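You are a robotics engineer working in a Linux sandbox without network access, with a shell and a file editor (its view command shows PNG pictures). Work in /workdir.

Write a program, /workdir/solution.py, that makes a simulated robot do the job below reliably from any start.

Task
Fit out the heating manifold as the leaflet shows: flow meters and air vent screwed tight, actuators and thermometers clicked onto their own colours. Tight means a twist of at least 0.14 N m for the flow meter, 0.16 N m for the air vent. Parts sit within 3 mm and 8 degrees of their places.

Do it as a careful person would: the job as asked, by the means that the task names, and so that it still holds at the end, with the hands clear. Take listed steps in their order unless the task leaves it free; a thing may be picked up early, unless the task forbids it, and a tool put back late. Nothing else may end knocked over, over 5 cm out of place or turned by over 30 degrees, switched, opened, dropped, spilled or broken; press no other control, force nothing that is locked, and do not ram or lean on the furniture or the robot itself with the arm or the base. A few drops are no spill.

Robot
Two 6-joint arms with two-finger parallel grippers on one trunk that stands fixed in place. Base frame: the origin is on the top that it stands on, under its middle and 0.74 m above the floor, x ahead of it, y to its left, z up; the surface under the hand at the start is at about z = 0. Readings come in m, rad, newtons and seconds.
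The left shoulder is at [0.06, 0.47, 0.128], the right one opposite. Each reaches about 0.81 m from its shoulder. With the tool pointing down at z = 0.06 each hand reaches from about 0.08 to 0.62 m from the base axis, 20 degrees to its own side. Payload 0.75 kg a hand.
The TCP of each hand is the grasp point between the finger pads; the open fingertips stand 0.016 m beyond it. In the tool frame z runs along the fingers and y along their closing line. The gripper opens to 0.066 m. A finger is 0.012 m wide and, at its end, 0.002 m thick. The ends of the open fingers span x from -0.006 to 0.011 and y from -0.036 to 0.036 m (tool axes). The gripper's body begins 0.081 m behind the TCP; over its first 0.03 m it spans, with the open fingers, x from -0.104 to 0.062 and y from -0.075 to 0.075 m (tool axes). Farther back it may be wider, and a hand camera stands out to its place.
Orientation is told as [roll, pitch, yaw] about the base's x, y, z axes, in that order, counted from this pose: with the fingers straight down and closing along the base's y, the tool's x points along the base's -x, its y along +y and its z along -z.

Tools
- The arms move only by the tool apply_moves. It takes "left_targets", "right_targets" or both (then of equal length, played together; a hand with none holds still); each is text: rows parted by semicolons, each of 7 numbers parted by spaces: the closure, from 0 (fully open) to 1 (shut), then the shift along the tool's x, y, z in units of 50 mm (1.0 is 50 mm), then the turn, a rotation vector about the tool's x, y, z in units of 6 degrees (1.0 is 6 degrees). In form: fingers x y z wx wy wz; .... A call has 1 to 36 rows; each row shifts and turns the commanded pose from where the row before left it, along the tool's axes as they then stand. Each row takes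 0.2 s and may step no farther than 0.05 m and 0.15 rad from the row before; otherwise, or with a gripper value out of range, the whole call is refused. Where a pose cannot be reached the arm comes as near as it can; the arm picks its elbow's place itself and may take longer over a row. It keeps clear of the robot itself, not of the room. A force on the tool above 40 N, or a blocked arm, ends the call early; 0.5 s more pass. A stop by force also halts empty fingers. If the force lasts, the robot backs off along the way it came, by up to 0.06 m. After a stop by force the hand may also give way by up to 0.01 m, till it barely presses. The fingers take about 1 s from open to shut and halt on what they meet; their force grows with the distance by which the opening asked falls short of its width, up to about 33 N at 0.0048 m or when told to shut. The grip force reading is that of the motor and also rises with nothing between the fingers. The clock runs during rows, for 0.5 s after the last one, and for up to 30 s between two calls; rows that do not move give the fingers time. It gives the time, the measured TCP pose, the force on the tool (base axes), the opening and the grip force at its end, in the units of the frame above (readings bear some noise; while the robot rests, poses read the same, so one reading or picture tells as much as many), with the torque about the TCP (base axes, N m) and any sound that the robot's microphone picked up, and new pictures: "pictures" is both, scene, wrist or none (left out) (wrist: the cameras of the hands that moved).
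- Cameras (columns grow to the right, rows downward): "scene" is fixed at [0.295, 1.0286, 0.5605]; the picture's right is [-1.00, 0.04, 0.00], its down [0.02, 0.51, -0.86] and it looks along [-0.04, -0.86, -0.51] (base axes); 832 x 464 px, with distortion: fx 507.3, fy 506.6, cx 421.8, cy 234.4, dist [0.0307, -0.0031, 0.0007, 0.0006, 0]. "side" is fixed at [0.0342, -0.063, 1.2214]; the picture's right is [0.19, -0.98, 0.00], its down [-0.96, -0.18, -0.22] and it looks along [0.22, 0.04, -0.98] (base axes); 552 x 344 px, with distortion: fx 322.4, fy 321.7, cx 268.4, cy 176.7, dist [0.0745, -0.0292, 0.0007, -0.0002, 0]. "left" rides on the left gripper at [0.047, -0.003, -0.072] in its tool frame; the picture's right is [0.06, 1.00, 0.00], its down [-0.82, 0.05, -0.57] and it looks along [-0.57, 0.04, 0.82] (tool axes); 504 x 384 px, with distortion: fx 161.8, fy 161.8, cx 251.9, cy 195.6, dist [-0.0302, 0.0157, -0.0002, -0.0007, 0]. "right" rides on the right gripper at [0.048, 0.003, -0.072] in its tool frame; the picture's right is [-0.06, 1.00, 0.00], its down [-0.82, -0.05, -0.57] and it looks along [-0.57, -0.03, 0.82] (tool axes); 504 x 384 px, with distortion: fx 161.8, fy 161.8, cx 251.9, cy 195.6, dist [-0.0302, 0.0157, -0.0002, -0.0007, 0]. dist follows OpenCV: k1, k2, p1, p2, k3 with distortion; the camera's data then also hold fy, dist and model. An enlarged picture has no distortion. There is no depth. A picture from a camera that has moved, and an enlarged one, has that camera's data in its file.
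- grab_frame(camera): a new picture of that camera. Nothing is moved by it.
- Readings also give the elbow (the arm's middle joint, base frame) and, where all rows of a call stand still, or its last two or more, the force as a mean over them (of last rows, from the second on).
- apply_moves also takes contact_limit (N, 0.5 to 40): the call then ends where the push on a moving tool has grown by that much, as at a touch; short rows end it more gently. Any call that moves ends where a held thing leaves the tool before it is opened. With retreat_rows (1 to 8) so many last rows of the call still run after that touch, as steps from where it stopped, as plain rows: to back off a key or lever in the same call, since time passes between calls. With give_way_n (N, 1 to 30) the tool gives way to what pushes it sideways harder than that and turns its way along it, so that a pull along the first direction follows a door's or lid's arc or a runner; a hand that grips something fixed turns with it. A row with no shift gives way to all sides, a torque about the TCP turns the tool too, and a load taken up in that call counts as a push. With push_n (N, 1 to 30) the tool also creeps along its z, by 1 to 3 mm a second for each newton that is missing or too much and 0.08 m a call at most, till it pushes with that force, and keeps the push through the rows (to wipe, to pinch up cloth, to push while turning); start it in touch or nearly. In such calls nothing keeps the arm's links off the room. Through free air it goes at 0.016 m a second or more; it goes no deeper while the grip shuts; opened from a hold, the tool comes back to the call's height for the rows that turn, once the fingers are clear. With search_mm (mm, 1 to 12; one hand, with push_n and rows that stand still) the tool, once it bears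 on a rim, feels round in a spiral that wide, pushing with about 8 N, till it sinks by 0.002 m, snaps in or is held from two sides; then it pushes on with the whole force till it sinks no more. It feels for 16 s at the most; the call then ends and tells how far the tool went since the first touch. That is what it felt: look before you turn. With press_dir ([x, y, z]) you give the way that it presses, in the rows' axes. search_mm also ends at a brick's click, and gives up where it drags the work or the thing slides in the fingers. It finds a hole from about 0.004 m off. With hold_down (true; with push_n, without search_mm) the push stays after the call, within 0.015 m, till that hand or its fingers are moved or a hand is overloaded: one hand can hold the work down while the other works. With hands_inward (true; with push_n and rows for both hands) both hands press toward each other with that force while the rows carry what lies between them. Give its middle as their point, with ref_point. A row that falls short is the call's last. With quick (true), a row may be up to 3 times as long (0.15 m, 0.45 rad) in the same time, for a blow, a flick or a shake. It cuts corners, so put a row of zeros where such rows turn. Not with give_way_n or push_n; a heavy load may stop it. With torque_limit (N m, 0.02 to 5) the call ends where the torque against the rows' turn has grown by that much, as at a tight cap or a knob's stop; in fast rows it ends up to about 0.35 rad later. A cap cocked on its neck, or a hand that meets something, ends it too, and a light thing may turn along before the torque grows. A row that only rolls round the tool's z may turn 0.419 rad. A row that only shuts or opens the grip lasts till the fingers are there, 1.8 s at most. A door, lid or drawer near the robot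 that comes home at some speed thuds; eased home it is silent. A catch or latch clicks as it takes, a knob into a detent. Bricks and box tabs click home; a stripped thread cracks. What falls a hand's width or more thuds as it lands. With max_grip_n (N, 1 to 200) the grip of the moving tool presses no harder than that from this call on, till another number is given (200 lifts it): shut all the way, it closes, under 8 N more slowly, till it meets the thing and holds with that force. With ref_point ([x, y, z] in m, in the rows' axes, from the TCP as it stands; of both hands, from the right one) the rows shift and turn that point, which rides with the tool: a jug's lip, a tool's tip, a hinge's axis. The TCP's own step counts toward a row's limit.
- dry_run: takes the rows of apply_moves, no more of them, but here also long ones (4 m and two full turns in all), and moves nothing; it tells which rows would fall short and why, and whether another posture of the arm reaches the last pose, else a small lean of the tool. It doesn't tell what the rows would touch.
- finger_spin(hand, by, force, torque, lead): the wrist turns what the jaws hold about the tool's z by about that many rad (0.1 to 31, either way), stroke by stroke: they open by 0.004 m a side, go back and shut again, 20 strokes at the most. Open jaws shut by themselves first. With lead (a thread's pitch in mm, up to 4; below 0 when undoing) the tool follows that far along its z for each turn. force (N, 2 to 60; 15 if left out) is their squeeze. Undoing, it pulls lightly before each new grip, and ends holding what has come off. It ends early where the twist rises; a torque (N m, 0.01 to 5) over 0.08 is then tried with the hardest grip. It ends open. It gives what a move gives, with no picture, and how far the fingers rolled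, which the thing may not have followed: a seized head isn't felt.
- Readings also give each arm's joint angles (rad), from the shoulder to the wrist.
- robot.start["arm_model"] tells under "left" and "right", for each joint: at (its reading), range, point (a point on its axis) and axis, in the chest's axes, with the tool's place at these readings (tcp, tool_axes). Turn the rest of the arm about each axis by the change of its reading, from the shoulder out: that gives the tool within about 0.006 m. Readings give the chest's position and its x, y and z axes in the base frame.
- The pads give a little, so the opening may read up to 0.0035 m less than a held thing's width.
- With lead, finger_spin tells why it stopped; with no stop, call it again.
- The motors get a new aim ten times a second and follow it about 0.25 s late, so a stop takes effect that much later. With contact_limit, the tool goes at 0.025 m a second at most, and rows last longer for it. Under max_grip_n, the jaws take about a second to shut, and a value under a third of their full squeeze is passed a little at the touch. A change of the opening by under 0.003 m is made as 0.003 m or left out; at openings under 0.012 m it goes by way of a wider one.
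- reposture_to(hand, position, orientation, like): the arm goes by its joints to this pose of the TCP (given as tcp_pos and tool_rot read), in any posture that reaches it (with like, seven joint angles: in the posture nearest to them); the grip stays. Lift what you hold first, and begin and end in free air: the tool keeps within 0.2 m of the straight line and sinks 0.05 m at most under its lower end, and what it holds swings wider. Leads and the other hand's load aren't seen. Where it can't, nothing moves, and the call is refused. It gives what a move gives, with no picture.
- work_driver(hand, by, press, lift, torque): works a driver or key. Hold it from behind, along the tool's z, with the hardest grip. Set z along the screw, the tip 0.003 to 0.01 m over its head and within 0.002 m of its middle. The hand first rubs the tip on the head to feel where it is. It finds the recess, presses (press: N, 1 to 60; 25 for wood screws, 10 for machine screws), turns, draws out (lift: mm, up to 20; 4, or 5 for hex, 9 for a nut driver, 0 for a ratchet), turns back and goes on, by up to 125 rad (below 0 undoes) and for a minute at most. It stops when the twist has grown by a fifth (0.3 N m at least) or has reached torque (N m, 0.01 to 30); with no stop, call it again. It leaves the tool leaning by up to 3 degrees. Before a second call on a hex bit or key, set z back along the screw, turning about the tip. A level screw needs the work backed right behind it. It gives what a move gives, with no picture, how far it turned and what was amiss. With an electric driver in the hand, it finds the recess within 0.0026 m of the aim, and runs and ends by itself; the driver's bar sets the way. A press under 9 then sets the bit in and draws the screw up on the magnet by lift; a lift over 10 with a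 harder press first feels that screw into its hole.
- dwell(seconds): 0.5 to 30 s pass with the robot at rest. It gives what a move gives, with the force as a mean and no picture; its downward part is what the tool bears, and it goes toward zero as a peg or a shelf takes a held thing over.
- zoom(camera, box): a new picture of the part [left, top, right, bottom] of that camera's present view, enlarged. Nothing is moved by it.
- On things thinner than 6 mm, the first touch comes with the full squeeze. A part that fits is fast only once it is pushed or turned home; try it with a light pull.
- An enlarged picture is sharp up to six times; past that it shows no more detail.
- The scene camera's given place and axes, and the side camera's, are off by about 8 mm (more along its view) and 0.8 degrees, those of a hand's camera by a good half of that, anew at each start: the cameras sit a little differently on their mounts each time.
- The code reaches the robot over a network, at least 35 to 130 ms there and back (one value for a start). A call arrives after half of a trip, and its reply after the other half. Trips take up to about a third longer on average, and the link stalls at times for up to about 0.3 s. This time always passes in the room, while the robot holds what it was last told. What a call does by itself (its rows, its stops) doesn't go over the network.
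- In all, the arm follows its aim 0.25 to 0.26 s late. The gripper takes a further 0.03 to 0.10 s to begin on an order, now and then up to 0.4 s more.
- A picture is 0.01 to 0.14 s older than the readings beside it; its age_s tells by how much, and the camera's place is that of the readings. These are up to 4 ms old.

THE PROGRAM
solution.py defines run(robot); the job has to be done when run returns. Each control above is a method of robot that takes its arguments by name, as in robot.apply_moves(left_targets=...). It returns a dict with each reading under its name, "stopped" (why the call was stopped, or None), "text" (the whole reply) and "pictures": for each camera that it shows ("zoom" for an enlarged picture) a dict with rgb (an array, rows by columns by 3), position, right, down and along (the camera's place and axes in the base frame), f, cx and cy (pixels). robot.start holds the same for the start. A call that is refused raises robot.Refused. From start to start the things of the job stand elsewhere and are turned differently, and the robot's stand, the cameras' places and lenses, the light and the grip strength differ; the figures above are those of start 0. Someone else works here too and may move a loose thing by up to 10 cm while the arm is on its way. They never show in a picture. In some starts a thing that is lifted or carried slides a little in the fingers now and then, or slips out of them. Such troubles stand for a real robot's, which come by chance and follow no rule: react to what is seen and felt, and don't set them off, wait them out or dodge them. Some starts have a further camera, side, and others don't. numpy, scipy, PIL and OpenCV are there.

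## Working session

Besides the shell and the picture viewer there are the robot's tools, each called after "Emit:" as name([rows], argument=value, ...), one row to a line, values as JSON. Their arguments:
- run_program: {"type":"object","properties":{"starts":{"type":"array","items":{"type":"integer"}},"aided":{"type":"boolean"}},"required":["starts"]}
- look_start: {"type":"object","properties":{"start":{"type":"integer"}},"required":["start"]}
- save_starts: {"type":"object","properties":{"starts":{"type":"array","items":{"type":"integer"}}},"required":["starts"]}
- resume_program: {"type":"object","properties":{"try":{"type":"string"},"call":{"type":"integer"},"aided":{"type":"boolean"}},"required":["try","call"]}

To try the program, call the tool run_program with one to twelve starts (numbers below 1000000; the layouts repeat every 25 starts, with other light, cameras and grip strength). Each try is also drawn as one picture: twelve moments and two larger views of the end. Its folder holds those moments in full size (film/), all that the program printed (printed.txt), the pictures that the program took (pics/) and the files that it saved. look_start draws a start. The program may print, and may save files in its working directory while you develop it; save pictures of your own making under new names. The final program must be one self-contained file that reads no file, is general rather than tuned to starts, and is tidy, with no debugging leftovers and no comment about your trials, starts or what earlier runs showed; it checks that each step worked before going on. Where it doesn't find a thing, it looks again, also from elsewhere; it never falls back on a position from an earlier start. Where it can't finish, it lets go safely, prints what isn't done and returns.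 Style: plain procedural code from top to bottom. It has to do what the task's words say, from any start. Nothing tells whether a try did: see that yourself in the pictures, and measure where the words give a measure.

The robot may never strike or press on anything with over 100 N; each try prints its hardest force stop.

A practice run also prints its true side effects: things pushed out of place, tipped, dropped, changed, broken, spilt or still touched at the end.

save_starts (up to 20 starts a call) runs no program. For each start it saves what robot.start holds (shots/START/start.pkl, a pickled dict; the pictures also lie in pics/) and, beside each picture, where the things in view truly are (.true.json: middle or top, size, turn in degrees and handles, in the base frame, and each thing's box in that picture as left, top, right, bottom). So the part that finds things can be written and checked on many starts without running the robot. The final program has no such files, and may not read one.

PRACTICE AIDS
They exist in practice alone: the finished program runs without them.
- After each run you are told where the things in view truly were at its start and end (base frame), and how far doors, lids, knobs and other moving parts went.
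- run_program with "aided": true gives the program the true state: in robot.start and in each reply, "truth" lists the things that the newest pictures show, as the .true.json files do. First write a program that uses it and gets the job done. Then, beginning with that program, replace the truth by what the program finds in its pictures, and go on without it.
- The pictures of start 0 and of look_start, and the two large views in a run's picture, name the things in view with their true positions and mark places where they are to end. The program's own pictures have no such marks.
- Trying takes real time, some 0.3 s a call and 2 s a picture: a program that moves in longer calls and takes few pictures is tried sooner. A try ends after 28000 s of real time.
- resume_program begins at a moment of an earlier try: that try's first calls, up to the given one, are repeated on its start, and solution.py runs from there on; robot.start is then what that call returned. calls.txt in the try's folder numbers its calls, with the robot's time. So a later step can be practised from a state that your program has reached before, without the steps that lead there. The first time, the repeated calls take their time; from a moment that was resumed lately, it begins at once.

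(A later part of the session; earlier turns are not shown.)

```bash
cd /workdir && cat src/d_see.py src/e_calib.py
```

```text
# ---------------------------------------------------------------- seeing

def project(view, points):
    local = (points - view["p"]) @ view["R"]
    return local[..., :2] / np.maximum(local[..., 2:], 1e-3) * view["f"] + view["centre"]


def look(arm, points, margin):
    """An enlarged picture of the hand camera that shows these points and a margin round them."""
    lens = arm["lens"]
    p, R = camera_pose(arm)
    pixels = project(dict(lens, p=p, R=R), np.vstack([points + margin * side for side in (*R.T[:2], *-R.T[:2])]))
    low, high = (np.clip(corner, 0, lens["size"]) for corner in (pixels.min(0), pixels.max(0)))
    size = lens["size"] * max(((high - low) / lens["size"]).max(), .2)
    corner = np.clip((low + high - size) / 2, 0, lens["size"] - size)
    reply = arm["robot"].zoom(camera=arm["side"], box=[int(value) for value in (*corner, *(corner + size))])
    picture = reply["pictures"]["zoom"]
    rgb = picture["rgb"]
    p, R = camera_pose(arm)
    view = dict(p=p, R=R, f=picture["f"], centre=np.array([picture["cx"], picture["cy"]]), rgb=rgb, q=arm["q"],
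                lab=cv2.cvtColor(cv2.GaussianBlur(np.float32(rgb) / 255, (0, 0), .9), cv2.COLOR_RGB2Lab))
    p, R = tool_pose(arm)
    view["masked"] = np.zeros(rgb.shape[:2], np.uint8)
    for heights in ([.0165, 0, -.035], [-.035, -.052, -.062]):
        for finger in finger_points(arm["gap"] - .001, heights):
            paint_hull(view, view["masked"], p + finger @ R.T, 1)
    view["masked"] = cv2.dilate(view["masked"], np.ones((5, 5), np.uint8))
    keep_view(arm, view)  #dbg
    return view


def paint_hull(view, image, points, value):
    pixels = np.int32(np.clip(project(view, points), -9000, 9000))
    cv2.fillConvexPoly(image, cv2.convexHull(pixels), value)


def sample(image, pixels):
    """The image's values at these pixels, read between the pixels' centres."""
    pixels = np.float32(pixels)
    return cv2.remap(image, pixels[..., 0], pixels[..., 1], cv2.INTER_LINEAR, borderMode=cv2.BORDER_REPLICATE)


def hidden(shape, points, eye):
    """Which points the shape hides from the eye, all in the shape's axes."""
    rays = unit(eye - points)
    centre = UP * (shape["low"] + shape["high"]) / 2
    nearest = ((centre - points) * rays).sum(1)
    half = np.sqrt(np.maximum(shape["radius"] ** 2 + (shape["high"] - centre[2]) ** 2 - norm(centre - points) ** 2 + nearest ** 2, 0))
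    probes = points[:, None] + (np.maximum(nearest + half, 0)[:, None] * np.linspace(0, 1, 36) ** 1.3)[..., None] * rays[:, None]
    rows = np.clip(((probes[..., 2] - shape["low"]) * 4000 + 4.5).astype(int), 0, len(shape["opaque"]) - 1)
    columns = np.minimum((np.hypot(probes[..., 0], probes[..., 1]) * 4000 + .5).astype(int), 99)
    return shape["opaque"][rows, columns].any(1)


def outline(shape, eye, spacing):
    """The edges that the eye sees, in the shape's axes: rows of point, direction, and whether it is a thin line."""
    off_axis, bearing = np.hypot(eye[0], eye[1]), np.arctan2(eye[1], eye[0])
    looks, normals, rows = shape["looks"], shape["normals"], []

    def ring_angles(r):
        count = max(8, int(2 * np.pi * r / spacing))
        return (np.arange(count) + .5) * 2 * np.pi / count

    def add(r, z, angles, around, outward, upward, thin=0):
        c, s = np.cos(angles + bearing), np.sin(angles + bearing)
        rows.append(np.column_stack(np.broadcast_arrays(r * c, r * s, z, outward * c - around * s, outward * s + around * c, upward, thin)))

    for i, (r, z) in enumerate(shape["corners"]):
        if r > 0 and looks[i] and looks[i - 1]:
            angles = ring_angles(r)
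            before, after = (n[0] * (off_axis * np.cos(angles) - r) + n[1] * (eye[2] - z) > 0 for n in (normals[i - 1], normals[i]))
            sharp = looks[i] != looks[i - 1] or normals[i] @ normals[i - 1] < .5
            convex = normals[i - 1] @ shape["steps"][i] < 0
            add(r, z, angles[(before & after & sharp) | ((before ^ after) & convex)], 1, 0, 0)
        step = shape["steps"][i]
        if normals[i, 0] > .2 and looks[i] and norm(step) > .0012:
            cosine = (r - normals[i, 1] * (eye[2] - z) / normals[i, 0]) / max(off_axis, 1e-6)
            count = max(1, int(norm(step) / spacing))
            shares = (np.arange(count) + .5) / count
            for sign in (1, -1) if abs(cosine) < 1 else ():
                add(r + shares * step[0], z + shares * step[1], sign * np.arccos(cosine), 0, *unit(step))
    for r, z in shape["lines"]:
        add(r, z, ring_angles(r), 1, 0, 0, 1)
    rows = np.vstack(rows)
    return rows[~hidden(shape, rows[:, :3], eye)]


def in_sight(view, thing):
    pixel, depth = project(view, middle(thing)), (middle(thing) - view["p"]) @ view["R"][:, 2]
    return depth > .03 and (abs(pixel - np.array(view["rgb"].shape[1::-1]) / 2) < np.array(view["rgb"].shape[1::-1]) / 2 + .03 * view["f"] / depth).all()


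def depth_map(view, things):
    """How far the nearest of the things is at each pixel; the fingers hide all."""
    depths = np.full(view["masked"].shape, 9, np.float32)
    for thing in sorted(things, key=lambda thing: -norm(middle(thing) - view["p"])):
        if in_sight(view, thing):
            paint_hull(view, depths, hull_of(thing), float(norm(middle(thing) - view["p"])))
    return np.where(view["masked"], np.float32(0), depths)


def edges_of(view, things, depths):
    """The visible edges of the things: points, directions, thin-line marks, and whose they are."""
    found = [np.zeros((0, 8))]
    for index, thing in enumerate(things):
        if in_sight(view, thing):
            R, distance = frame_of(thing["axis"]), norm(middle(thing) - view["p"])
            rows = outline(SHAPES[thing["name"]], (view["p"] - thing["foot"]) @ R, max(.0007, 4 * distance / view["f"]))
            rows = rows[rows[:, 2] >= thing.get("sunk", -1)]
            points = thing["foot"] + rows[:, :3] @ R.T
            pixels = np.round(project(view, points)).astype(int)
            seen = (pixels > 3).all(1) & (pixels < np.subtract(depths.shape[::-1], 4)).all(1)
            seen[seen] = depths[pixels[seen, 1], pixels[seen, 0]] > distance - .006
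            found.append(np.column_stack([points, rows[:, 3:6] @ R.T, rows[:, 6], np.full(len(rows), index)])[seen])
    found = np.vstack(found)
    return found[:, :3], found[:, 3:6], found[:, 6] > 0, found[:, 7].astype(int)


def match_edges(view, points, directions, thin, reach):
    """For each expected edge its normal in the picture, how far along it the true edge lies, and how clear that is."""
    pixels = project(view, points)
    along = unit(project(view, points + directions * 1e-4) - pixels)
    normals = along[:, ::-1] * [-1, 1]
    offsets = np.arange(-int(2.5 * reach) - 4, int(2.5 * reach) + 5)
    across = sum(sample(view["lab"], (pixels + side * along)[:, None] + offsets[:, None] * normals[:, None]) for side in (-1.5, 0, 1.5)) / 3
    light = across[..., 0]
    ridge = np.minimum(light[:, 4:], light[:, :-4]) / 2 + (light[:, 4:] + light[:, :-4]) / 4 - light[:, 2:-2]
    contrast = np.where(thin[:, None], np.maximum(ridge, 0) * 1.5, norm(across[:, 3:-1] - across[:, 1:-3]))
    before, here, after = contrast[:, :-2], contrast[:, 1:-1], contrast[:, 2:]
    merit = ((here >= before) & (here > after)) * here / (here + 12) * np.exp(-.5 * (offsets[3:-3] / reach) ** 2)
    best = np.arange(len(points)), merit.argmax(1)
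    before, here, after = before[best], here[best], after[best]
    misses = offsets[3:-3][best[1]] + np.clip(.5 * (before - after) / np.minimum(before - 2 * here + after, -1e-6), -.5, .5)
    return normals, misses, (merit[best] > 0) * here ** 2 / (here ** 2 + 25)


def fit(view, things, pivot, spread, reach, others=(), axes=np.eye(3), rounds=9):
    """Shifts the things, and turns them about the pivot, till their outlines meet the picture's edges.

    spread tells how far they may be off: shifts along and turns about the axes. Returns the moved things, the motion,
    its information matrix, the number of edge points, and the share of them that is met, in all and by the weakest thing.
    """
    scale = np.kron(np.eye(2), axes) / np.array(spread)
    prior, motion = scale @ scale.T, np.zeros(6)
    result = dict(things=things, motion=motion, information=prior, quality=0., points=0, seen=0, weakest=0.)
    around = depth_map(view, others)
    for k in range(rounds):
        R = turn(motion[3:])
        now = [moved(thing, pivot + motion[:3] - R @ pivot, R) for thing in things]
        points, directions, thin, owners = edges_of(view, now, np.minimum(around, depth_map(view, now)) if len(now) > 1 else around)
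        if len(points) < 12:
            return dict(result, quality=0.)
        local = (points - view["p"]) @ view["R"]
        width = max(1.3, reach * view["f"] / np.median(local[:, 2]) * .65 ** k)
        normals, misses, clear = match_edges(view, points, directions, thin, width)
        slope = np.column_stack([normals, -(normals * local[:, :2]).sum(1) / local[:, 2]]) * view["f"] / local[:, 2:] @ view["R"].T
        J = np.hstack([slope, np.cross(points - pivot - motion[:3], slope)])
        weights = clear / (1 + (misses / (.6 * width)) ** 2) / width ** 2
        information = J.T @ (J * weights[:, None])
        motion = motion + np.linalg.solve(information + prior, J.T @ (misses * weights) - prior @ motion)
        R = turn(motion[3:])
        met = clear * (abs(misses) < 1.3)
        result = dict(things=[moved(thing, pivot + motion[:3] - R @ pivot, R) for thing in things], motion=motion,
                      information=information, quality=met.mean(), points=len(points), seen=(np.bincount(owners) > 8).sum(),
                      weakest=((np.bincount(owners, met) + 4) / (np.bincount(owners) + 4)).min())
    return result


def tones_of(job, view):
    """The picture's colours as log ratios, counted from the table's wood."""
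    light = np.log(np.float32(cv2.GaussianBlur(view["rgb"], (0, 0), .6)) + 12)
    tones = np.stack([light[..., 0] - light[..., 1], light[..., 1] - light[..., 2], light[..., 1]], -1)
    some = tones[::4, ::4].reshape(-1, 3)
    wood = some[(some[:, 0] > .05) & (some[:, 0] < .5) & (some[:, 1] > .17) & (some[:, 1] < .7) & (some[:, 2] > 4.3)]
    if len(wood) > 1000:
        job["wood"] = np.median(wood, 0)
    return tones - np.float32(job["wood"])


def likeness(tones):
    """For each look, from -1 to 1, how much each colour is like it rather than like wood."""
    odds = {look: sum(np.exp(-.5 * (((tones - np.float32(tone[:3])) / np.float32(tone[3:])) ** 2).sum(-1)) for tone in kinds)
            for look, kinds in TONES.items()}
    wood = odds.pop("wood") * 3 + .02
    alike = {look: np.float32(2 * value / (value + wood) - 1) for look, value in odds.items()}
    return dict(alike, wood=np.float32(2 * (wood - .02) / (wood + np.max(list(odds.values()), 0)) - 1))


CELL = .002


def plan_view(job, view, centre, half, level):
    """The picture laid flat on a level plane round the centre, as maps of likeness. Unseen cells are zero."""
    count = 2 * int(half / CELL) + 1
    steps = (np.arange(2 * count) - count + .5) * CELL / 2
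    points = np.stack([*np.meshgrid(centre[0] + steps, centre[1] + steps), np.full((2 * count,) * 2, level)], -1)
    pixels = project(view, points)
    seen = (pixels > 0).all(-1) & (pixels < view["rgb"].shape[1::-1]).all(-1) & (unit(view["p"] - points)[..., 2] > .5)
    seen &= sample(view["masked"], pixels) == 0

    def shrink(image):
        return cv2.resize(np.float32(image), (count, count), interpolation=cv2.INTER_AREA)

    seen = shrink(seen) > .99
    maps = {look: shrink(value) * seen for look, value in likeness(sample(tones_of(job, view), pixels)).items()}
    return dict(maps=maps, seen=seen, corner=centre[:2] - count // 2 * CELL, level=level, eye=view["p"])


def viewpoints(job, arm, target, distance, steep=.6):
    """Clear joint readings from which the hand camera looks at the target, past the fingers and from above."""
    lean, bearing, roll = grid([0, .3, .6, .9], np.arange(8) * np.pi / 4, np.arange(12) * np.pi / 6)
    R = (about(2, bearing) @ about(1, lean) @ about(2, roll - bearing) @ TOOL_DOWN)[(lean > 0) | (bearing == 0)]
    sight = unit(np.array([-.2, 0, 1]))
    R = R[(R @ sight)[:, 2] < -np.cos(steep)]
    q = joints_for(arm, target - R @ (arm["mount"][0] + sight * distance), R)
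    q = q[joint_margin(q) > .03]
    return q[clearance(arm, q, hand_balls(FULL_GAP, arm["held"]), obstacles(job)) > .025]


def effort(arm, q):
    """How far the arm has to move to these joint readings."""
    return (abs(q - arm["q"]) * [1, 1, 1, .5, .5, .3]).sum(-1)


def view_from_above(job, arm, target, distance, margin, tried):
    """Takes a picture of the target from a place with a free line of sight, unlike the places already tried."""
    q = np.vstack([viewpoints(job, arm, target, distance * share, .85) for share in (1, 1.25)])
    if not len(q):
        return None
    eyes = camera_pose(arm, q)[0]
    rays = target + unit(eyes - target)[:, None] * np.arange(.03, .15, .015)[:, None]
    free = np.min([distance_to(body, rays).min(1) for body in fixed_bodies(job) if body["centre"][2] > .03], 0)
    cost = .25 * effort(arm, q) + 2 * angle_between(eyes - target, UP) + 4 * norm(eyes - target) - 60 * np.minimum(free, .015)
    cost += sum(1.5 * np.exp(-(norm(eyes - eye) / .08) ** 2) for eye in tried)
    tried.append(eyes[cost.argmin()])
    take_turn(job, arm)
    travel(job, arm, q[cost.argmin()])
    return look(arm, target, margin)


def nearer_arm(job, point):
    return job["arms"][int(point[1] < 0)]


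# ---------------------------------------------------------------- calibrating on the manifold

def guess_ports(job, view, centre, reach, headings):
    """The likeliest places of the ports near the centre, by the colours of their tops."""
    half, loose = 85, 6
    plan = plan_view(job, view, centre, reach + half * CELL, PORT_LEVEL)
    off = np.hypot(*np.mgrid[-12:13, -12:13]) * CELL
    kernel = np.float32((off < .014) - .45 * (abs(off - .021) < .004))
    tops = {look: cv2.filter2D(np.maximum(plan["maps"][look], 0), -1, kernel) for look in ("brass", "red", "blue")}
    strain = (np.mgrid[-loose:loose + 1, -loose:loose + 1] ** 2).sum(0) * .8
    nearby = {look: grey_dilation(top, structure=-strain) for look, top in tops.items()}
    span, layouts, scores = len(plan["seen"]) - 2 * half, [], []
    for heading in headings:
        layouts.append([(SHAPES[port["name"]]["looks"][-2], *np.round(port["foot"][1::-1] / CELL + half).astype(int))
                        for port in ports_at(np.zeros(3), about(2, heading))])
        scores.append(sum(nearby[look][i:i + span, j:j + span] for look, i, j in layouts[-1]))
    scores = np.array(scores)
    for _ in range(3):
        k, row, column = np.unravel_index(scores.argmax(), scores.shape)
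        scores[:, max(row - 8, 0):row + 9, max(column - 8, 0):column + 9] = -np.inf
        ports = ports_at(np.append(plan["corner"] + np.add([column, row], half) * CELL, PORT_LEVEL), about(2, headings[k]))
        spots, weights = [], []
        for look, i, j in layouts[k]:
            window = tops[look][row + i - loose:row + i + loose + 1, column + j - loose:column + j + loose + 1] - strain / 2
            di, dj = np.unravel_index(window.argmax(), window.shape)
            spots.append(np.append(plan["corner"] + np.array([column + j + dj - loose, row + i + di - loose]) * CELL, PORT_LEVEL))
            weights.append([np.clip(window.max() / 60 - .4, 0, .6)])
        from_eye, pixels = np.array([port["foot"] for port in ports]) - view["p"], project(view, np.array(spots))

        def misfit(motion):
            now = project(view, view["p"] + motion[:3] + from_eye @ turn(motion[3:]).T)
            return np.concatenate([((now - pixels) * weights).ravel(), motion[:3] / .02, motion[3:] / .07])

        motion = least_squares(misfit, np.zeros(6), x_scale=.01, loss="cauchy").x
        R = turn(motion[3:])
        yield [moved(port, view["p"] + motion[:3] - R @ view["p"], R) for port in ports]


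def pose_of(ports):
    """The manifold's pose from its ports."""
    spots, plain = (np.array([port["foot"] for port in some[:8]]) for some in (ports, ports_at(np.zeros(3), np.eye(3))))
    return spots.mean(0), Rotation.align_vectors(spots - spots.mean(0), plain)[0].as_matrix()


def calibrate(job):
    """Solves for the manifold's place and both arms' errors from all sightings, and drops a sighting that disagrees."""
    arms = [arm for arm in job["arms"] if arm["sightings"]]
    tables = [[np.array(column) for column in zip(*arm["sightings"])] for arm in arms]

    def misses(values):
        centre, heading = values[:3], about(2, values[3])
        for arm, errors, (q, spots, axes, weights) in zip(arms, values[4:].reshape(-1, 18), tables):
            p, R = camera_pose(arm, q, errors)
            yield apply(weights, np.hstack([(p - centre) @ heading - spots, turn_of(heading.T @ R @ back(axes))]))

    def misfit(values):
        return np.concatenate([np.vstack(list(misses(values))).ravel(), (values[2:] - expected) / spread[2:]])

    spread = np.concatenate([[.1, .1, .004, .5], *[ERROR_SPREAD] * len(arms)])
    expected = np.append(PORT_LEVEL, np.zeros(len(spread) - 3))
    values = np.concatenate([job["manifold"][0], turn_of(job["manifold"][1])[2:], *[arm["errors"] for arm in arms]])
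    values = least_squares(misfit, values, x_scale=spread, loss="soft_l1", f_scale=2).x
    job["manifold"] = values[:3], about(2, values[3])
    for arm, errors, rows in zip(arms, values[4:].reshape(-1, 18), list(misses(values))):
        arm["errors"] = errors
        arm["res"] = norm(rows)  #dbg
        if len(rows) > 3 and norm(rows).max() > 10:
            del arm["sightings"][norm(rows).argmax()]
            return calibrate(job)


def note_sighting(job, arm, view, found):
    """Notes where the camera was in the manifold's axes, and how well that is known, and calibrates anew."""
    p, R = pose_of(found["things"])
    spread = np.linalg.inv(found["information"] / 4 + np.eye(6)) + np.diag(np.repeat([.0003, .0015], 3) ** 2)
    weights = np.linalg.cholesky(np.linalg.inv(spread)).T @ np.kron(np.eye(2), R)
    arm["sightings"].append([view["q"], (view["p"] - p) @ R, R.T @ view["R"], weights])
    job["manifold"] = job["manifold"] or (p, about(2, turn_of(R)[2]))
    calibrate(job)


def seek_manifold(job, arm):
    """Looks for the manifold in a wide picture and calibrates on it if it is seen."""
    centre, R = job["manifold"] or (np.array([.3, 0, PORT_LEVEL]), np.eye(3))
    sure = len(arm["sightings"]) > 1
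    reach, swing = (.03, 6) if sure else (.08, 15) if job["manifold"] else (.2, 24)
    view = look(arm, np.array([port["foot"] for port in ports_at(centre, R)]), reach)
    best = None
    for ports in guess_ports(job, view, centre, reach, turn_of(R)[2] + np.radians(np.arange(-swing, swing + 1, 3))):
        for slack in (.004, .002):
            found = fit(view, ports, view["p"], [.03] * 3 + [.08] * 3, slack, rounds=7)
            ports = found["things"]
        note("seek", arm["side"], found["quality"], found["weakest"], found["points"], found["seen"], (pose_of(ports)[0] - centre) * 1000); show(view, ports, "seek")  #dbg
        if found["quality"] > .7 and found["weakest"] > .4 and found["seen"] >= (7 if sure else 10):
            best = max(best or found, found, key=lambda found: found["quality"])
            if sure:
                break
    if best:
        note_sighting(job, arm, view, best)


def calibrate_on_manifold(job, arm):
    """Looks at the manifold from postures that differ as much as they can."""
    take_turn(job, arm)
    tried = []
    while len(arm["sightings"]) < 9:
        if len(tried) == 24:
            raise Trouble("the manifold is not seen well enough")
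        centre = job["manifold"][0] if job["manifold"] else np.array([.3, 0, PORT_LEVEL])
        if len(arm["sightings"]) > 1:
            q = np.vstack([viewpoints(job, arm, centre + SHOULDERS[arm["side"]] * [0, .1, 0], distance, .7) for distance in (.17, .23)])
            merit = np.min([norm((q - other) * [2, 2, 2, 1.5, 1.5, .6]) for other in tried], 0) - .1 * effort(arm, q)
        else:
            q = np.vstack([viewpoints(job, arm, centre, distance, .6) for distance in (.27, .33)])
            merit = abs(camera_pose(arm, q)[1][:, 1, 0]) - .05 * effort(arm, q) - sum(2 * (norm(q - other) < .5) for other in tried)
        tried.append(q[merit.argmax()])
        travel(job, arm, tried[-1])
        seek_manifold(job, arm)
```

```bash
cd /workdir && cat src/f_find.py src/g_plan.py src/h_handle.py src/i_mount.py
```

```text
# ---------------------------------------------------------------- finding the leaflet and the loose parts

SEARCH_LEVEL = .015
SEARCH_SPOTS = np.column_stack(grid(np.arange(0, .7, .02), np.arange(-.76, .7, .02), [SEARCH_LEVEL]))


def find_leaflet(job):
    """Finds the leaflet's foot as the near edge of a wide white patch behind the manifold."""
    centre, white, tried = job["manifold"][0] * [1, 1, 0] + [.24, 0, 0], 0, []
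    x, y = np.meshgrid(np.arange(-60, 61) * CELL, np.arange(-140, 141) * CELL)
    headings = np.radians(np.arange(-18, 19, 1.5))
    for count, arm in enumerate(job["arms"][::-1] * 3):
        view = view_from_above(job, arm, centre + SHOULDERS[arm["side"]] * [0, .3, 0] - [.03, 0, 0], .33, .3, tried)
        if not view:
            continue
        plan = plan_view(job, view, centre, .46, 0)
        white = white + np.maximum(plan["maps"]["white"], plan["maps"]["grey"])
        scores = []
        for heading in headings:
            behind, along = x * np.cos(heading) + y * np.sin(heading), abs(y * np.cos(heading) - x * np.sin(heading))
            edge = np.where((behind > 0) & (along < .215), 1, -1) * (abs(behind) < .025) * (along < .25)
            scores.append(cv2.matchTemplate(np.clip(white, -1, 1), np.float32(edge / abs(edge).sum()), cv2.TM_CCORR))
        k, row, column = np.unravel_index(np.argmax(scores), np.shape(scores))
        note("leaflet", scores[k][row, column], np.degrees(headings[k]), (plan["corner"] + np.add([column, row], [60, 140]) * CELL) * 1000)  #dbg
        if count and scores[k][row, column] > .7:
            job["leaflet"] = leaflet_body(np.append(plan["corner"] + np.add([column, row], [60, 140]) * CELL, 0), headings[k], .225)
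            return
    raise Trouble("the leaflet is not found")


def without_fixtures(job, view):
    """The view with all that is tall and in its place masked out."""
    masked = view["masked"].copy()
    hulls = [hull_of(part) for part in job["parts"] if part.get("port")]
    for body in fixed_bodies(job):
        half = body["half"]
        if len(half) == 3:
            corners = np.column_stack(grid(*[[-1, 1]] * 3)) * half
        else:
            angle, end = grid(np.arange(12) * np.pi / 6, [-1, 1])
            corners = np.column_stack([half[0] * np.cos(angle), half[0] * np.sin(angle), half[1] * end])
        if not .01 < body["centre"][2] < .0107:
            hulls.append(np.maximum(body["centre"] + corners @ body["R"].T, [-9, -9, 0]))
    for hull in hulls:
        if ((hull - view["p"]) @ view["R"][:, 2]).max() > .02:
            paint_hull(view, masked, hull, 1)
    return dict(view, masked=masked)


def stamp(plan, part, half):
    """For each look of the part, how much it would cover of the plan's cells round the part's middle."""
    shape, R = SHAPES[part["name"]], frame_of(part["axis"])
    points, normals, areas, looks = shape["skin"]
    eye = (plan["eye"] - part["foot"]) @ R
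    facing = (normals * unit(eye - points)).sum(1)
    seen = (facing > 0) & (looks != "steel")
    seen[seen] = ~hidden(shape, points[seen], eye)
    points, looks = part["foot"] + points[seen] @ R.T, looks[seen]
    rays = unit(plan["eye"] - points)
    flat = points - rays * ((points[:, 2] - plan["level"]) / rays[:, 2])[:, None]
    columns, rows = np.clip(np.round((flat - middle(part))[:, :2] / CELL).astype(int) + half, 0, 2 * half).T
    cells, weights, size = rows * (2 * half + 1) + columns, (facing * areas)[seen] / rays[:, 2] / CELL ** 2, 2 * half + 1
    return {look: np.float32(np.bincount(cells[looks == look], weights[looks == look], size * size)).reshape(size, size)
            for look in set(looks)}


def guesses_at(plan, row, column, names):
    """The parts, each at its best resting pose, whose colours would best explain the plan round this cell."""
    half, reach = 24, 14
    windows = {look: np.pad(cells, half + reach)[row:row + 2 * (half + reach) + 1, column:column + 2 * (half + reach) + 1]
               for look, cells in plan["maps"].items()}
    guesses = []
    for name in names:
        if (windows.get(name.split()[0], windows["brass"] * 0 + 1) > 0).sum() < 12:
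            continue
        for lean in RESTS[name.split()[-1]]:
            best = -np.inf, None
            for heading in np.arange(20) * np.pi / 10 if lean % 180 else [0]:
                part = resting(name, np.radians(lean), heading, plan["corner"] + np.array([column, row]) * CELL)
                cells = stamp(plan, part, half)
                score = sum(cv2.matchTemplate(windows[look], weights, cv2.TM_CCORR) for look, weights in cells.items())
                covered = cv2.GaussianBlur(sum(cells.values()), (0, 0), 1.2)[half + reach:half - reach - 1:-1, half + reach:half - reach - 1:-1]
                score = np.where(covered > .3, score, -np.inf)
                shift = np.subtract(np.unravel_index(score.argmax(), score.shape)[::-1], reach) * CELL
                if score.max() > best[0]:
                    best = score.max(), dict(part, foot=part["foot"] + [*shift, 0])
            guesses.append(best)
    most = max([score for score, _ in guesses] + [20])
    return [part for score, part in sorted(guesses, key=lambda guess: -guess[0])[:5] if score > .7 * most]


def colour_match(job, view, part):
    """From -1 to 1, how well the picture's colours suit the part, its own colour, and wood round it."""
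    shape, R = SHAPES[part["name"]], frame_of(part["axis"])
    points, normals, areas, looks = shape["skin"]
    eye = (view["p"] - part["foot"]) @ R
    weights = np.maximum((normals * unit(eye - points)).sum(1), 0) * areas * ~hidden(shape, points, eye) * (looks != "steel")
    pixels = project(view, part["foot"] + points @ R.T)
    rim = cv2.convexHull(np.float32(pixels))[:, 0]
    rim = np.linspace(rim, np.roll(rim, 1, 0), 4).reshape(-1, 2)
    rim = rim + unit(rim - pixels.mean(0)) * .006 * view["f"] / norm(middle(part) - view["p"])
    pixels, looks, weights = np.vstack([pixels, rim])[None], np.append(looks, ["wood"] * len(rim)), np.append(weights, [1e-5] * len(rim))
    weights *= (sample(view["masked"], pixels)[0] == 0) & (pixels[0] > 0).all(1) & (pixels[0] < view["rgb"].shape[1::-1]).all(1)
    suits = sum(np.where(looks == look, values, 0) for look, values in likeness(sample(tones_of(job, view), pixels)[0]).items())
    return [(suits * weights)[some].sum() / (weights[some].sum() + 1e-5) for some in (looks != "wood", looks == part["name"].split()[0], looks == "wood")]


def measure_loose(job, view, part, slack):
    """The part as this picture shows it near its supposed pose, with the trust that it deserves."""
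    others = [other for other in job["parts"] if norm(middle(other) - middle(part)) > .022]
    for reach, spread in ((slack, [slack, slack, .001, .06, .06, .2]), (.0015, [.002, .002, .0015, .06, .06, .1])):
        found = fit(view, [part], middle(part), spread, reach, others, rounds=6)
        part = found["things"][0]
    whole, own, around = colour_match(job, view, part)
    trust = found["quality"] + .6 * whole + .5 * min(own, 0) + .3 * min(around, 0) - 8 / (found["points"] + 8)
    return dict(part, trust=trust, detail=view["f"] / norm(middle(part) - view["p"]), info=(found["quality"], found["points"], whole, own, around))


def well_seen(view, points):
    """Which of these points on the table the view shows steeply and finely enough, and with room round them."""
    ring = np.array([[0, 0, 0], [.025, 0, 0], [-.025, 0, 0], [0, .025, 0], [0, -.025, 0]])
    pixels = project(view, points[:, None] + ring)
    clear = (sample(view["masked"], pixels) == 0) & (pixels > 0).all(-1) & (pixels < view["rgb"].shape[1::-1]).all(-1)
    return clear.all(1) & (unit(view["p"] - points)[:, 2] > .68) & ((points - view["p"]) @ view["R"][:, 2] / view["f"] < .0014)


def note_parts(job, view, centre, half, aim=None):
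    """Brings the list of loose parts up to date with what the view shows round the centre."""
    view = without_fixtures(job, view)
    for part in [part for part in job["parts"] if not part.get("port") and in_sight(view, part)]:
        found = measure_loose(job, view, part, .004)
        note("again", part["name"], found["trust"], np.array(found["info"]), (middle(found) - middle(part)) * 1000)  #dbg
        if found["trust"] > .65 and (part is aim or found["detail"] > .8 * part["detail"] or well_seen(view, middle(part)[None])[0]):
            part.update(found)
        elif found["trust"] < .45 and (part is aim or well_seen(view, middle(part)[None])[0]):
            forget(job, part)
    plan = plan_view(job, view, centre, half, SEARCH_LEVEL)
    lure = np.maximum(np.max([cells for look, cells in plan["maps"].items() if look not in ("black", "glass", "wood")], 0), 0)
    table = cv2.morphologyEx(np.uint8(plan["maps"]["wood"] > .3), cv2.MORPH_OPEN, np.ones((7, 7), np.uint8))
    table = cv2.morphologyEx(table, cv2.MORPH_CLOSE, cv2.getStructuringElement(cv2.MORPH_ELLIPSE, (45, 45)))
    lure = cv2.GaussianBlur(lure * table, (0, 0), 2)
    spots = np.dstack([*np.meshgrid(*(plan["corner"][:, None] + np.arange(len(lure)) * CELL)), np.full(lure.shape, SEARCH_LEVEL)])
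    for _ in range(20):
        taken = cv2.dilate(np.uint8(depth_map(dict(view, masked=0 * view["masked"]), job["parts"]) < 9), np.ones((9, 9), np.uint8))
        lure *= sample(taken, project(view, spots)) == 0
        row, column = np.unravel_index(lure.argmax(), lure.shape)
        if lure[row, column] < .45:
            break
        cv2.circle(lure, (int(column), int(row)), 8, 0, -1)
        names = [name for name in dict.fromkeys(KIT) if sum(part["name"] == name and "port" in part for part in job["parts"]) < KIT.count(name)]
        found = [measure_loose(job, view, guess, .003) for guess in guesses_at(plan, row, column, names)]
        found = max(found, key=lambda part: part["trust"], default=None)
        if found: note("found", found["name"], found["trust"], np.array(found["info"]), middle(found) * 1000, found["axis"])  #dbg
        if found and found["trust"] > .65:
            for rival in [part for part in job["parts"] if not part.get("port") and norm(middle(part) - middle(found)) < .022]:
                forget(job, rival)
            job["parts"].append(found)
    show(view, job["parts"], "parts")  #dbg
    return view


def forget(job, part):
    job["parts"] = [other for other in job["parts"] if other is not part]


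def loose_parts(job, name):
    return [part for part in job["parts"] if part["name"] == name and not part.get("port")]


def survey(job, names, centre=None):
    """Looks over the table, from round the centre outward, till all parts of these names are known."""
    tried = []
    for _ in range(2):
        unseen = np.min([distance_to(body, SEARCH_SPOTS) for body in fixed_bodies(job)], 0) > .035
        unseen &= np.min([norm(SEARCH_SPOTS - shoulder) for shoulder in SHOULDERS.values()], 0) < .74
        while unseen.sum() > 3:
            if all(sum(part["name"] == name for part in job["parts"]) >= KIT.count(name) for name in names):
                return
            spots = SEARCH_SPOTS[unseen]
            crowd = np.exp(-(norm(spots[:, None] - spots) / .12) ** 2).sum(1)
            if centre is None:
                target = spots[(np.minimum(crowd, 70) * np.where(spots[:, 1] * SHOULDERS[job["busy"]][1] > 0, 1, .15)).argmax()]
            else:
                target = spots[(np.minimum(crowd, 20) / (.1 + norm(spots - centre))).argmax()]
            view = view_from_above(job, nearer_arm(job, target), target, .3, .23, tried)
            unseen &= norm(SEARCH_SPOTS - target) > .035
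            if view:
                unseen &= ~well_seen(note_parts(job, view, target, .3), SEARCH_SPOTS)


# ---------------------------------------------------------------- choosing grasps

PICK_RISE = .055
SPARE_GAP = .014


def make_grasps(name):
    """The ways in which the part can lie between the fingers, each as the part in tool axes."""
    grasps = []
    for width, height, merit in HOLDS[name.split()[-1]]:
        width, height = width / 1000, height / 1000
        fingers = finger_points(width, np.linspace(.0155, -.05, 14)).reshape(-1, 3)
        for depth, angle in zip(*grid([.011, .005, -.001], np.radians(np.arange(-142.5, 143, 7.5)))):
            axis = np.array([np.sin(angle), 0, -np.cos(angle)])
            grasp = solid(name, [.002, 0, depth] - axis * height, axis)
            wider = [body for body in drums_of([grasp]) if body["half"][0] > width / 2 + .002]
            if all(distance_to(body, fingers).min() > .002 for body in wider):
                grasps.append(dict(grasp, width=width, R=np.column_stack([np.cross([0, 1, 0], axis), [0, 1, 0], axis]),
                                   merit=merit - 30 * max(depth - .005, 0) - .25 * min(abs(angle), 1.6)))
    return grasps


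GRASPS = {name: make_grasps(name) for name in KIT}


def pose_for(held, goal, R):
    """The tool's pose, with axes near R, that brings what it holds to the goal."""
    axis = R @ held["axis"]
    R = turn(unit(np.cross(axis, goal["axis"])) * angle_between(axis, goal["axis"])) @ R
    return goal["foot"] - R @ held["foot"], R


def ways_to_hold(arm, part, rise, bodies, grasps, wanted=None):
    """For each grasp the best joint readings to hold the part as it lies, with room above; scores from 0 to 2, or below 0."""
    index, azimuth = grid(np.arange(len(grasps)) if wanted is None else np.flatnonzero(wanted), np.arange(24) * np.pi / 12)
    R = frame_of(part["axis"]) @ about(2, azimuth) @ back(np.array([grasp["R"] for grasp in grasps]))[index]
    index, R = index[R[:, 2, 2] < -.4], R[R[:, 2, 2] < -.4]
    p = part["foot"] - apply(R, np.array([grasp["foot"] for grasp in grasps])[index])
    q = np.array([joints_for(arm, p + UP * rise * share, R) for share in (0, .4, 1)])
    margin = joint_margin(q).min(0)
    room = np.where(margin > .02, .02, -1)
    widths = np.array([grasp["width"] for grasp in grasps])[index]
    for width in set(widths):
        for level in q:
            some = (widths == width) & (room > .004)
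            if some.any():
                room[some] = np.minimum(room[some], clearance(arm, level[some], hand_balls(width + SPARE_GAP), bodies, .02))
    scores = np.where(room > .004, np.sqrt(np.clip((room - .004) / .012, 0, 1)) + np.sqrt(np.clip(margin / .25, 0, 1)), -1)
    best, joints = np.full(len(grasps), -1.), np.zeros((len(grasps), 6))
    for k in np.argsort(scores - .04 * abs(np.nan_to_num(q[0][:, [3, 5]])).sum(1)):
        if scores[k] > 0:
            best[index[k]], joints[index[k]] = scores[k], q[0, k]
    return best, joints


def ways_to_pick(job, arm, part, wanted=None, but=None):
    return ways_to_hold(arm, part, PICK_RISE, obstacles(job, [but or part]), GRASPS[part["name"]], wanted)


def bodies_round(job, goal):
    """The obstacles near a place on the manifold. The fingers may come close to what the part is set on."""
    return [dict(body, slack=.004 * (norm((body["centre"] - goal["foot"])[:2]) < .006)) for body in obstacles(job)]


def ways_to_mount(job, arm, goal, grasps, wanted=None):
    return ways_to_hold(arm, goal, MOUNTS[kind_of(goal)]["travel"] + .02, bodies_round(job, goal), grasps, wanted)


def best_pair(name, first, second):
    """The best grasp that suits two places: its score, the grasp, and the joint readings at both."""
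    worth = np.minimum(first[0], second[0]) + .3 * (first[0] + second[0]) + [grasp["merit"] for grasp in GRASPS[name]]
    k = np.where((first[0] > 0) & (second[0] > 0), worth, -9).argmax()
    return (worth[k] if min(first[0][k], second[0][k]) > 0 else -9), GRASPS[name][k], first[1][k], second[1][k]


def staging_places(job, part, giver, taker):
    """Free places on the table where the part could be laid down between two grasps, the likeliest first."""
    spots = SEARCH_SPOTS[(SEARCH_SPOTS[:, 0] > .07) & (abs(SEARCH_SPOTS[:, 1]) < .5)]
    room = np.min([distance_to(body, spots) for body in obstacles(job, [part])], 0) - SHAPES[part["name"]]["high"] / 2
    reach = np.max([abs(norm(spots - SHOULDERS[arm["side"]]) - .38) for arm in (giver, taker)], 0)
    worth = np.where(room > .02, np.minimum(room, .06) - .5 * reach - .03 * norm(spots - middle(part)), -9)
    lean = np.radians(RESTS[kind_of(part)][0])
    for _ in range(5):
        spot = spots[worth.argmax()]
        if worth.max() < -8:
            return
        worth[norm(spots - spot) < .06] = -9
        homeward = SHOULDERS[taker["side"]] - spot
        for swing in (0, .6, -.6, 1.2, -1.2) if lean else (0,):
            yield resting(part["name"], lean, np.arctan2(homeward[1], homeward[0]) + swing, spot)


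def plan_carry(job, goal):
    """Chooses a loose part, an arm and a grasp to bring it to the goal, or else to a better place on the table."""
    name, plans = goal["name"], []
    mounts = [ways_to_mount(job, arm, goal, GRASPS[name]) for arm in job["arms"]]
    picks = [(part, arm, mount, ways_to_pick(job, arm, part)) for part in loose_parts(job, name) for arm, mount in zip(job["arms"], mounts)]
    for part, arm, mount, pick in picks:
        worth, *way = best_pair(name, pick, mount)
        plans.append((worth - .4 * part.get("failures", 0), arm, part, goal, *way))
    note("plan", name, np.array([plan[0] for plan in plans]), "mount", np.array([m[0].max() for m in mounts]), "pick", np.array([p[3][0].max() for p in picks]))  #dbg
    for part, giver, _, pick in sorted(picks, key=lambda entry: -entry[3][0].max())[:3]:
        for taker, mount in sorted(zip(job["arms"], mounts), key=lambda entry: -entry[1][0].max()):
            for place in staging_places(job, part, giver, taker) if min(pick[0].max(), mount[0].max()) > 0 else ():
                if max(plan[0] for plan in plans) > 1.3:
                    break
                worth, *way = best_pair(name, pick, ways_to_pick(job, giver, place, pick[0] > 0, part))
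                if worth > 0:
                    onward = best_pair(name, ways_to_pick(job, taker, place, mount[0] > 0, part), mount)[0]
                    plans.append((min(worth + .5, onward) - .7, giver, part, place, *way))
    worth, *plan = max(plans, key=lambda plan: plan[0])
    if worth < -5:
        raise Trouble(f"no grasp brings a {name} to its place")
    note("   ->", worth, plan[0]["side"], middle(plan[1]) * 1000, "staging" if plan[2] is not goal else "direct", plan[3]["width"], plan[3]["foot"] * 1000, np.degrees(np.arctan2(plan[3]["axis"][0], -plan[3]["axis"][2])))  #dbg
    return plan


# ---------------------------------------------------------------- picking and laying down

def settle(arm, held, goal, tolerance, tries=3, sideways=False):
    """Brings the foot of what the tool holds to the goal, correcting for what the joints' friction leaves."""
    p, R = pose_for(held, goal, tool_pose(arm)[1])
    for _ in range(tries):
        reply = slide(arm, p, R, rest=1, pace=.5)
        miss = moved(held, *tool_pose(arm))["foot"] - goal["foot"]
        note("  settle", miss * 1000)  #dbg
        if reply["stopped"] or norm(miss[:2] if sideways else miss) < tolerance:
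            break
    return reply


def raised(thing, height):
    return dict(thing, foot=thing["foot"] + UP * height)


def pick(job, arm, part, grasp, q):
    """Looks at the part once more from just above, grips it and lifts it."""
    planned, (p, R) = dict(part), tool_pose(arm, q)
    take_turn(job, arm)
    arm["closure"] = closure_for(grasp["width"] + SPARE_GAP)
    travel(job, arm, joints_for(arm, p + UP * PICK_RISE, R))
    part["trust"] = 0
    note_parts(job, look(arm, middle(part), .075), middle(part), .12, part)
    if not part["trust"] or norm(middle(part) - middle(planned)) > .008 or angle_between(part["axis"], planned["axis"]) > .2:
        raise Trouble("the part is not where it was")
    settle(arm, grasp, raised(part, .022), .002, 1)
    if settle(arm, grasp, part, .0015, 2)["stopped"]:
        slide(arm, p + UP * PICK_RISE, R)
        raise Trouble("the fingers met something")
    set_fingers(arm, 0)
    held = seen_from(part, *tool_pose(arm))
    note("  gripped", arm["gap"] * 1000, arm["reply"][arm["side"] + "_gripper_force"], held["foot"] * 1000, held["axis"], grasp["foot"] * 1000)  #dbg
    arm["held"] = dict(solid(part["name"], held["foot"] * [1, 0, 1], unit(held["axis"] * [1, 0, 1])), width=grasp["width"])
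    forget(job, part)
    slide(arm, p + UP * PICK_RISE, R, pace=.5, rest=1)
    check_grip(arm)


def check_grip(arm):
    if not -.006 < arm["gap"] - arm["held"]["width"] < .004:
        raise Trouble("the part is not in the fingers as it should be")


def measure_held(job, arm, view):
    """Finds how the part lies in the fingers."""
    p, R = tool_pose(arm)
    pad, best = p + R @ [.002, 0, .006], None
    for slip, swing in [(0, 0)] + sorted(zip(*grid([0, .006, -.006, .012, -.012], [0, .2, -.2, .45, -.45])), key=lambda s: abs(s[0]) * 40 + abs(s[1]))[1:]:
        held, spin = moved(arm["held"], p, R), turn(R[:, 1] * swing)
        found = dict(things=[moved(held, pad - spin @ pad + held["axis"] * slip, spin)])
        for reach in (.002, .0007):
            found = fit(view, found["things"], pad, [.003, .001, .003, .03, .1, .03], reach, axes=R, rounds=6)
        best = max(best or found, found, key=lambda found: found["quality"])
        if best["quality"] > .6:
            break
    held = seen_from(best["things"][0], p, R)
    note("  held", best["quality"], best["points"], (held["foot"] - arm["held"]["foot"]) * 1000, np.degrees(np.cross(arm["held"]["axis"], held["axis"])), "sd", np.sqrt(np.diag(np.linalg.inv(best["information"] + np.eye(6)))) * 1000)  #dbg
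    if best["quality"] > .35:
        arm["held"] = held


def fixtures(job):
    """The ports and all that is mounted on them."""
    return ports_at(*job["manifold"]) + [part for part in job["parts"] if part.get("port")]


def sight_goal(job, arm, view, goal):
    """Where the goal lies for this arm in this posture, going by the ports and parts round it."""
    near = [thing for thing in fixtures(job) if norm((thing["foot"] - goal["foot"])[:2]) < .13]
    others = [moved(arm["held"], *tool_pose(arm))] if arm["held"] else []
    found = fit(view, near, goal["foot"], [.002] * 3 + [.004] * 3, .002, others)
    note("  goal", found["quality"], found["points"], found["motion"] * 1000, "sd", np.sqrt(np.diag(np.linalg.inv(found["information"] + np.eye(6))))[:3] * 1000); show(view, found["things"] + others, "goal")  #dbg
    return dict(goal, foot=goal["foot"] + found["motion"][:3]) if found["quality"] > .45 else goal


def hover(job, arm, goal, q):
    """Carries the part to just over its place, measures both, and returns the place as it is seen from there."""
    entry = MOUNTS[kind_of(goal)]["travel"]
    travel(job, arm, joints_for(arm, *pose_for(arm["held"], raised(goal, entry + .02), tool_pose(arm, q)[1])))
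    check_grip(arm)
    view = look(arm, np.vstack([hull_of(moved(arm["held"], *tool_pose(arm))), hull_of(raised(goal, entry / 2))]), .012)
    measure_held(job, arm, view)
    return sight_goal(job, arm, view, goal)


# ---------------------------------------------------------------- mounting

def miss_of(arm, held, goal):
    return moved(held, *tool_pose(arm))["foot"] - goal["foot"]


def push_in(arm, held, goal, depth, forces):
    """Pushes what the tool holds down toward the goal, with more force only while it sticks, till it is this near."""
    R, slack, level = tool_pose(arm)[1], arm["aim"] - arm["q"], 0
    slack[1] = JOINT_PLAY[1]
    miss = miss_of(arm, held, goal)
    while miss[2] > depth and level < len(forces):
        q = joints_for(arm, *pose_for(held, raised(goal, max(miss[2] - .002, 0)), R)) + slack
        force, shake = forces[level]
        angles = np.arange(6) * 2.6 + level
        sideways = np.column_stack([np.cos(angles), np.sin(angles), 0 * angles])[:6 * (shake > 0)] * shake
        reply = press(arm, q, held["foot"], np.vstack([sideways, np.zeros(3)]) - UP * force)
        before, miss = miss, miss_of(arm, held, goal)
        note("  push", force, shake, st(arm, goal, held))  #dbg
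        if reply["stopped"]:
            break
        level += before[2] - miss[2] < .0015
    return miss


def set_in(job, arm, goal, q):
    """Brings the held part over its place and taps it lightly till it has entered."""
    entry, failed = MOUNTS[kind_of(goal)]["travel"], []
    for _ in range(10):
        seen = hover(job, arm, goal, q)
        offsets = np.column_stack(grid(*[np.arange(-12, 13) * .00025] * 2, [0]))
        odds = np.exp(-(norm(offsets) / .0015) ** 2) * np.prod([1 - .8 * np.exp(-(norm(offsets - miss) / .0012) ** 2) for miss in failed], 0)
        target = dict(seen, foot=seen["foot"] + offsets[odds.argmax()])
        settle(arm, arm["held"], raised(target, entry + .009), .001, 2, True)
        settle(arm, arm["held"], raised(target, entry + .003), .0005, 5, True)
        note("  above", st(arm, seen))  #dbg
        miss = push_in(arm, arm["held"], target, entry - .005, [(2, 0), (4, 0), (4, 2)])
        if miss[2] < entry - .0035:
            return dict(target, foot=target["foot"] + miss * [1, 1, 0])
        failed.append(miss_of(arm, arm["held"], seen) * [1, 1, 0])
        ease(arm)
        slide(arm, *pose_for(arm["held"], raised(target, entry + .025), tool_pose(arm)[1]), pace=.3, rest=0)
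    raise Trouble("the part does not go in")


def let_go(job, arm, rise):
    """Opens the fingers, notes the part where it is left, and lifts the hand off it."""
    if arm["pressing"]:
        ease(arm)
    p, R = tool_pose(arm)
    part = moved(solid(arm["held"]["name"], arm["held"]["foot"], arm["held"]["axis"]), p, R)
    set_fingers(arm, arm["held"]["width"] + SPARE_GAP)
    arm["held"] = None
    job["parts"].append(part)
    slide(arm, p + UP * rise, R, pace=.3, rest=0)
    return part


def measure_mounted(job, arm, goal, reach):
    """The part as it stands on its place, at most this far above home, or None if it is not seen there."""
    view = look(arm, np.vstack([hull_of(goal), hull_of(raised(goal, reach))]), .012)
    others = [thing for thing in fixtures(job) if norm((thing["foot"] - goal["foot"])[:2]) > .01]
    base = [thing for thing in fixtures(job) if norm((thing["foot"] - goal["foot"])[:2]) <= .01 and thing["name"] != goal["name"]]
    best = None
    for height in np.arange(0, reach + .001, .002):
        part = dict(raised(goal, height), sunk=max(job["manifold"][0][2] - goal["foot"][2] - height, -1) if goal["name"] in PLUGS else -1)
        found = fit(view, [part], goal["foot"], [.0007, .0007, .002, .02, .02, .02], .001, others, rounds=5)
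        best = max(best or found, found, key=lambda found: found["quality"])
    part = best["things"][0]
    note("  mounted", best["quality"], best["points"], (part["foot"] - goal["foot"]) * 1000, np.degrees(part["axis"][:2])); show(view, [part], "mounted", others)  #dbg
    return part if best["quality"] > .5 else None
PLUGS = ("flow meter", "air vent", "valve insert", "red thermometer", "blue thermometer")
```

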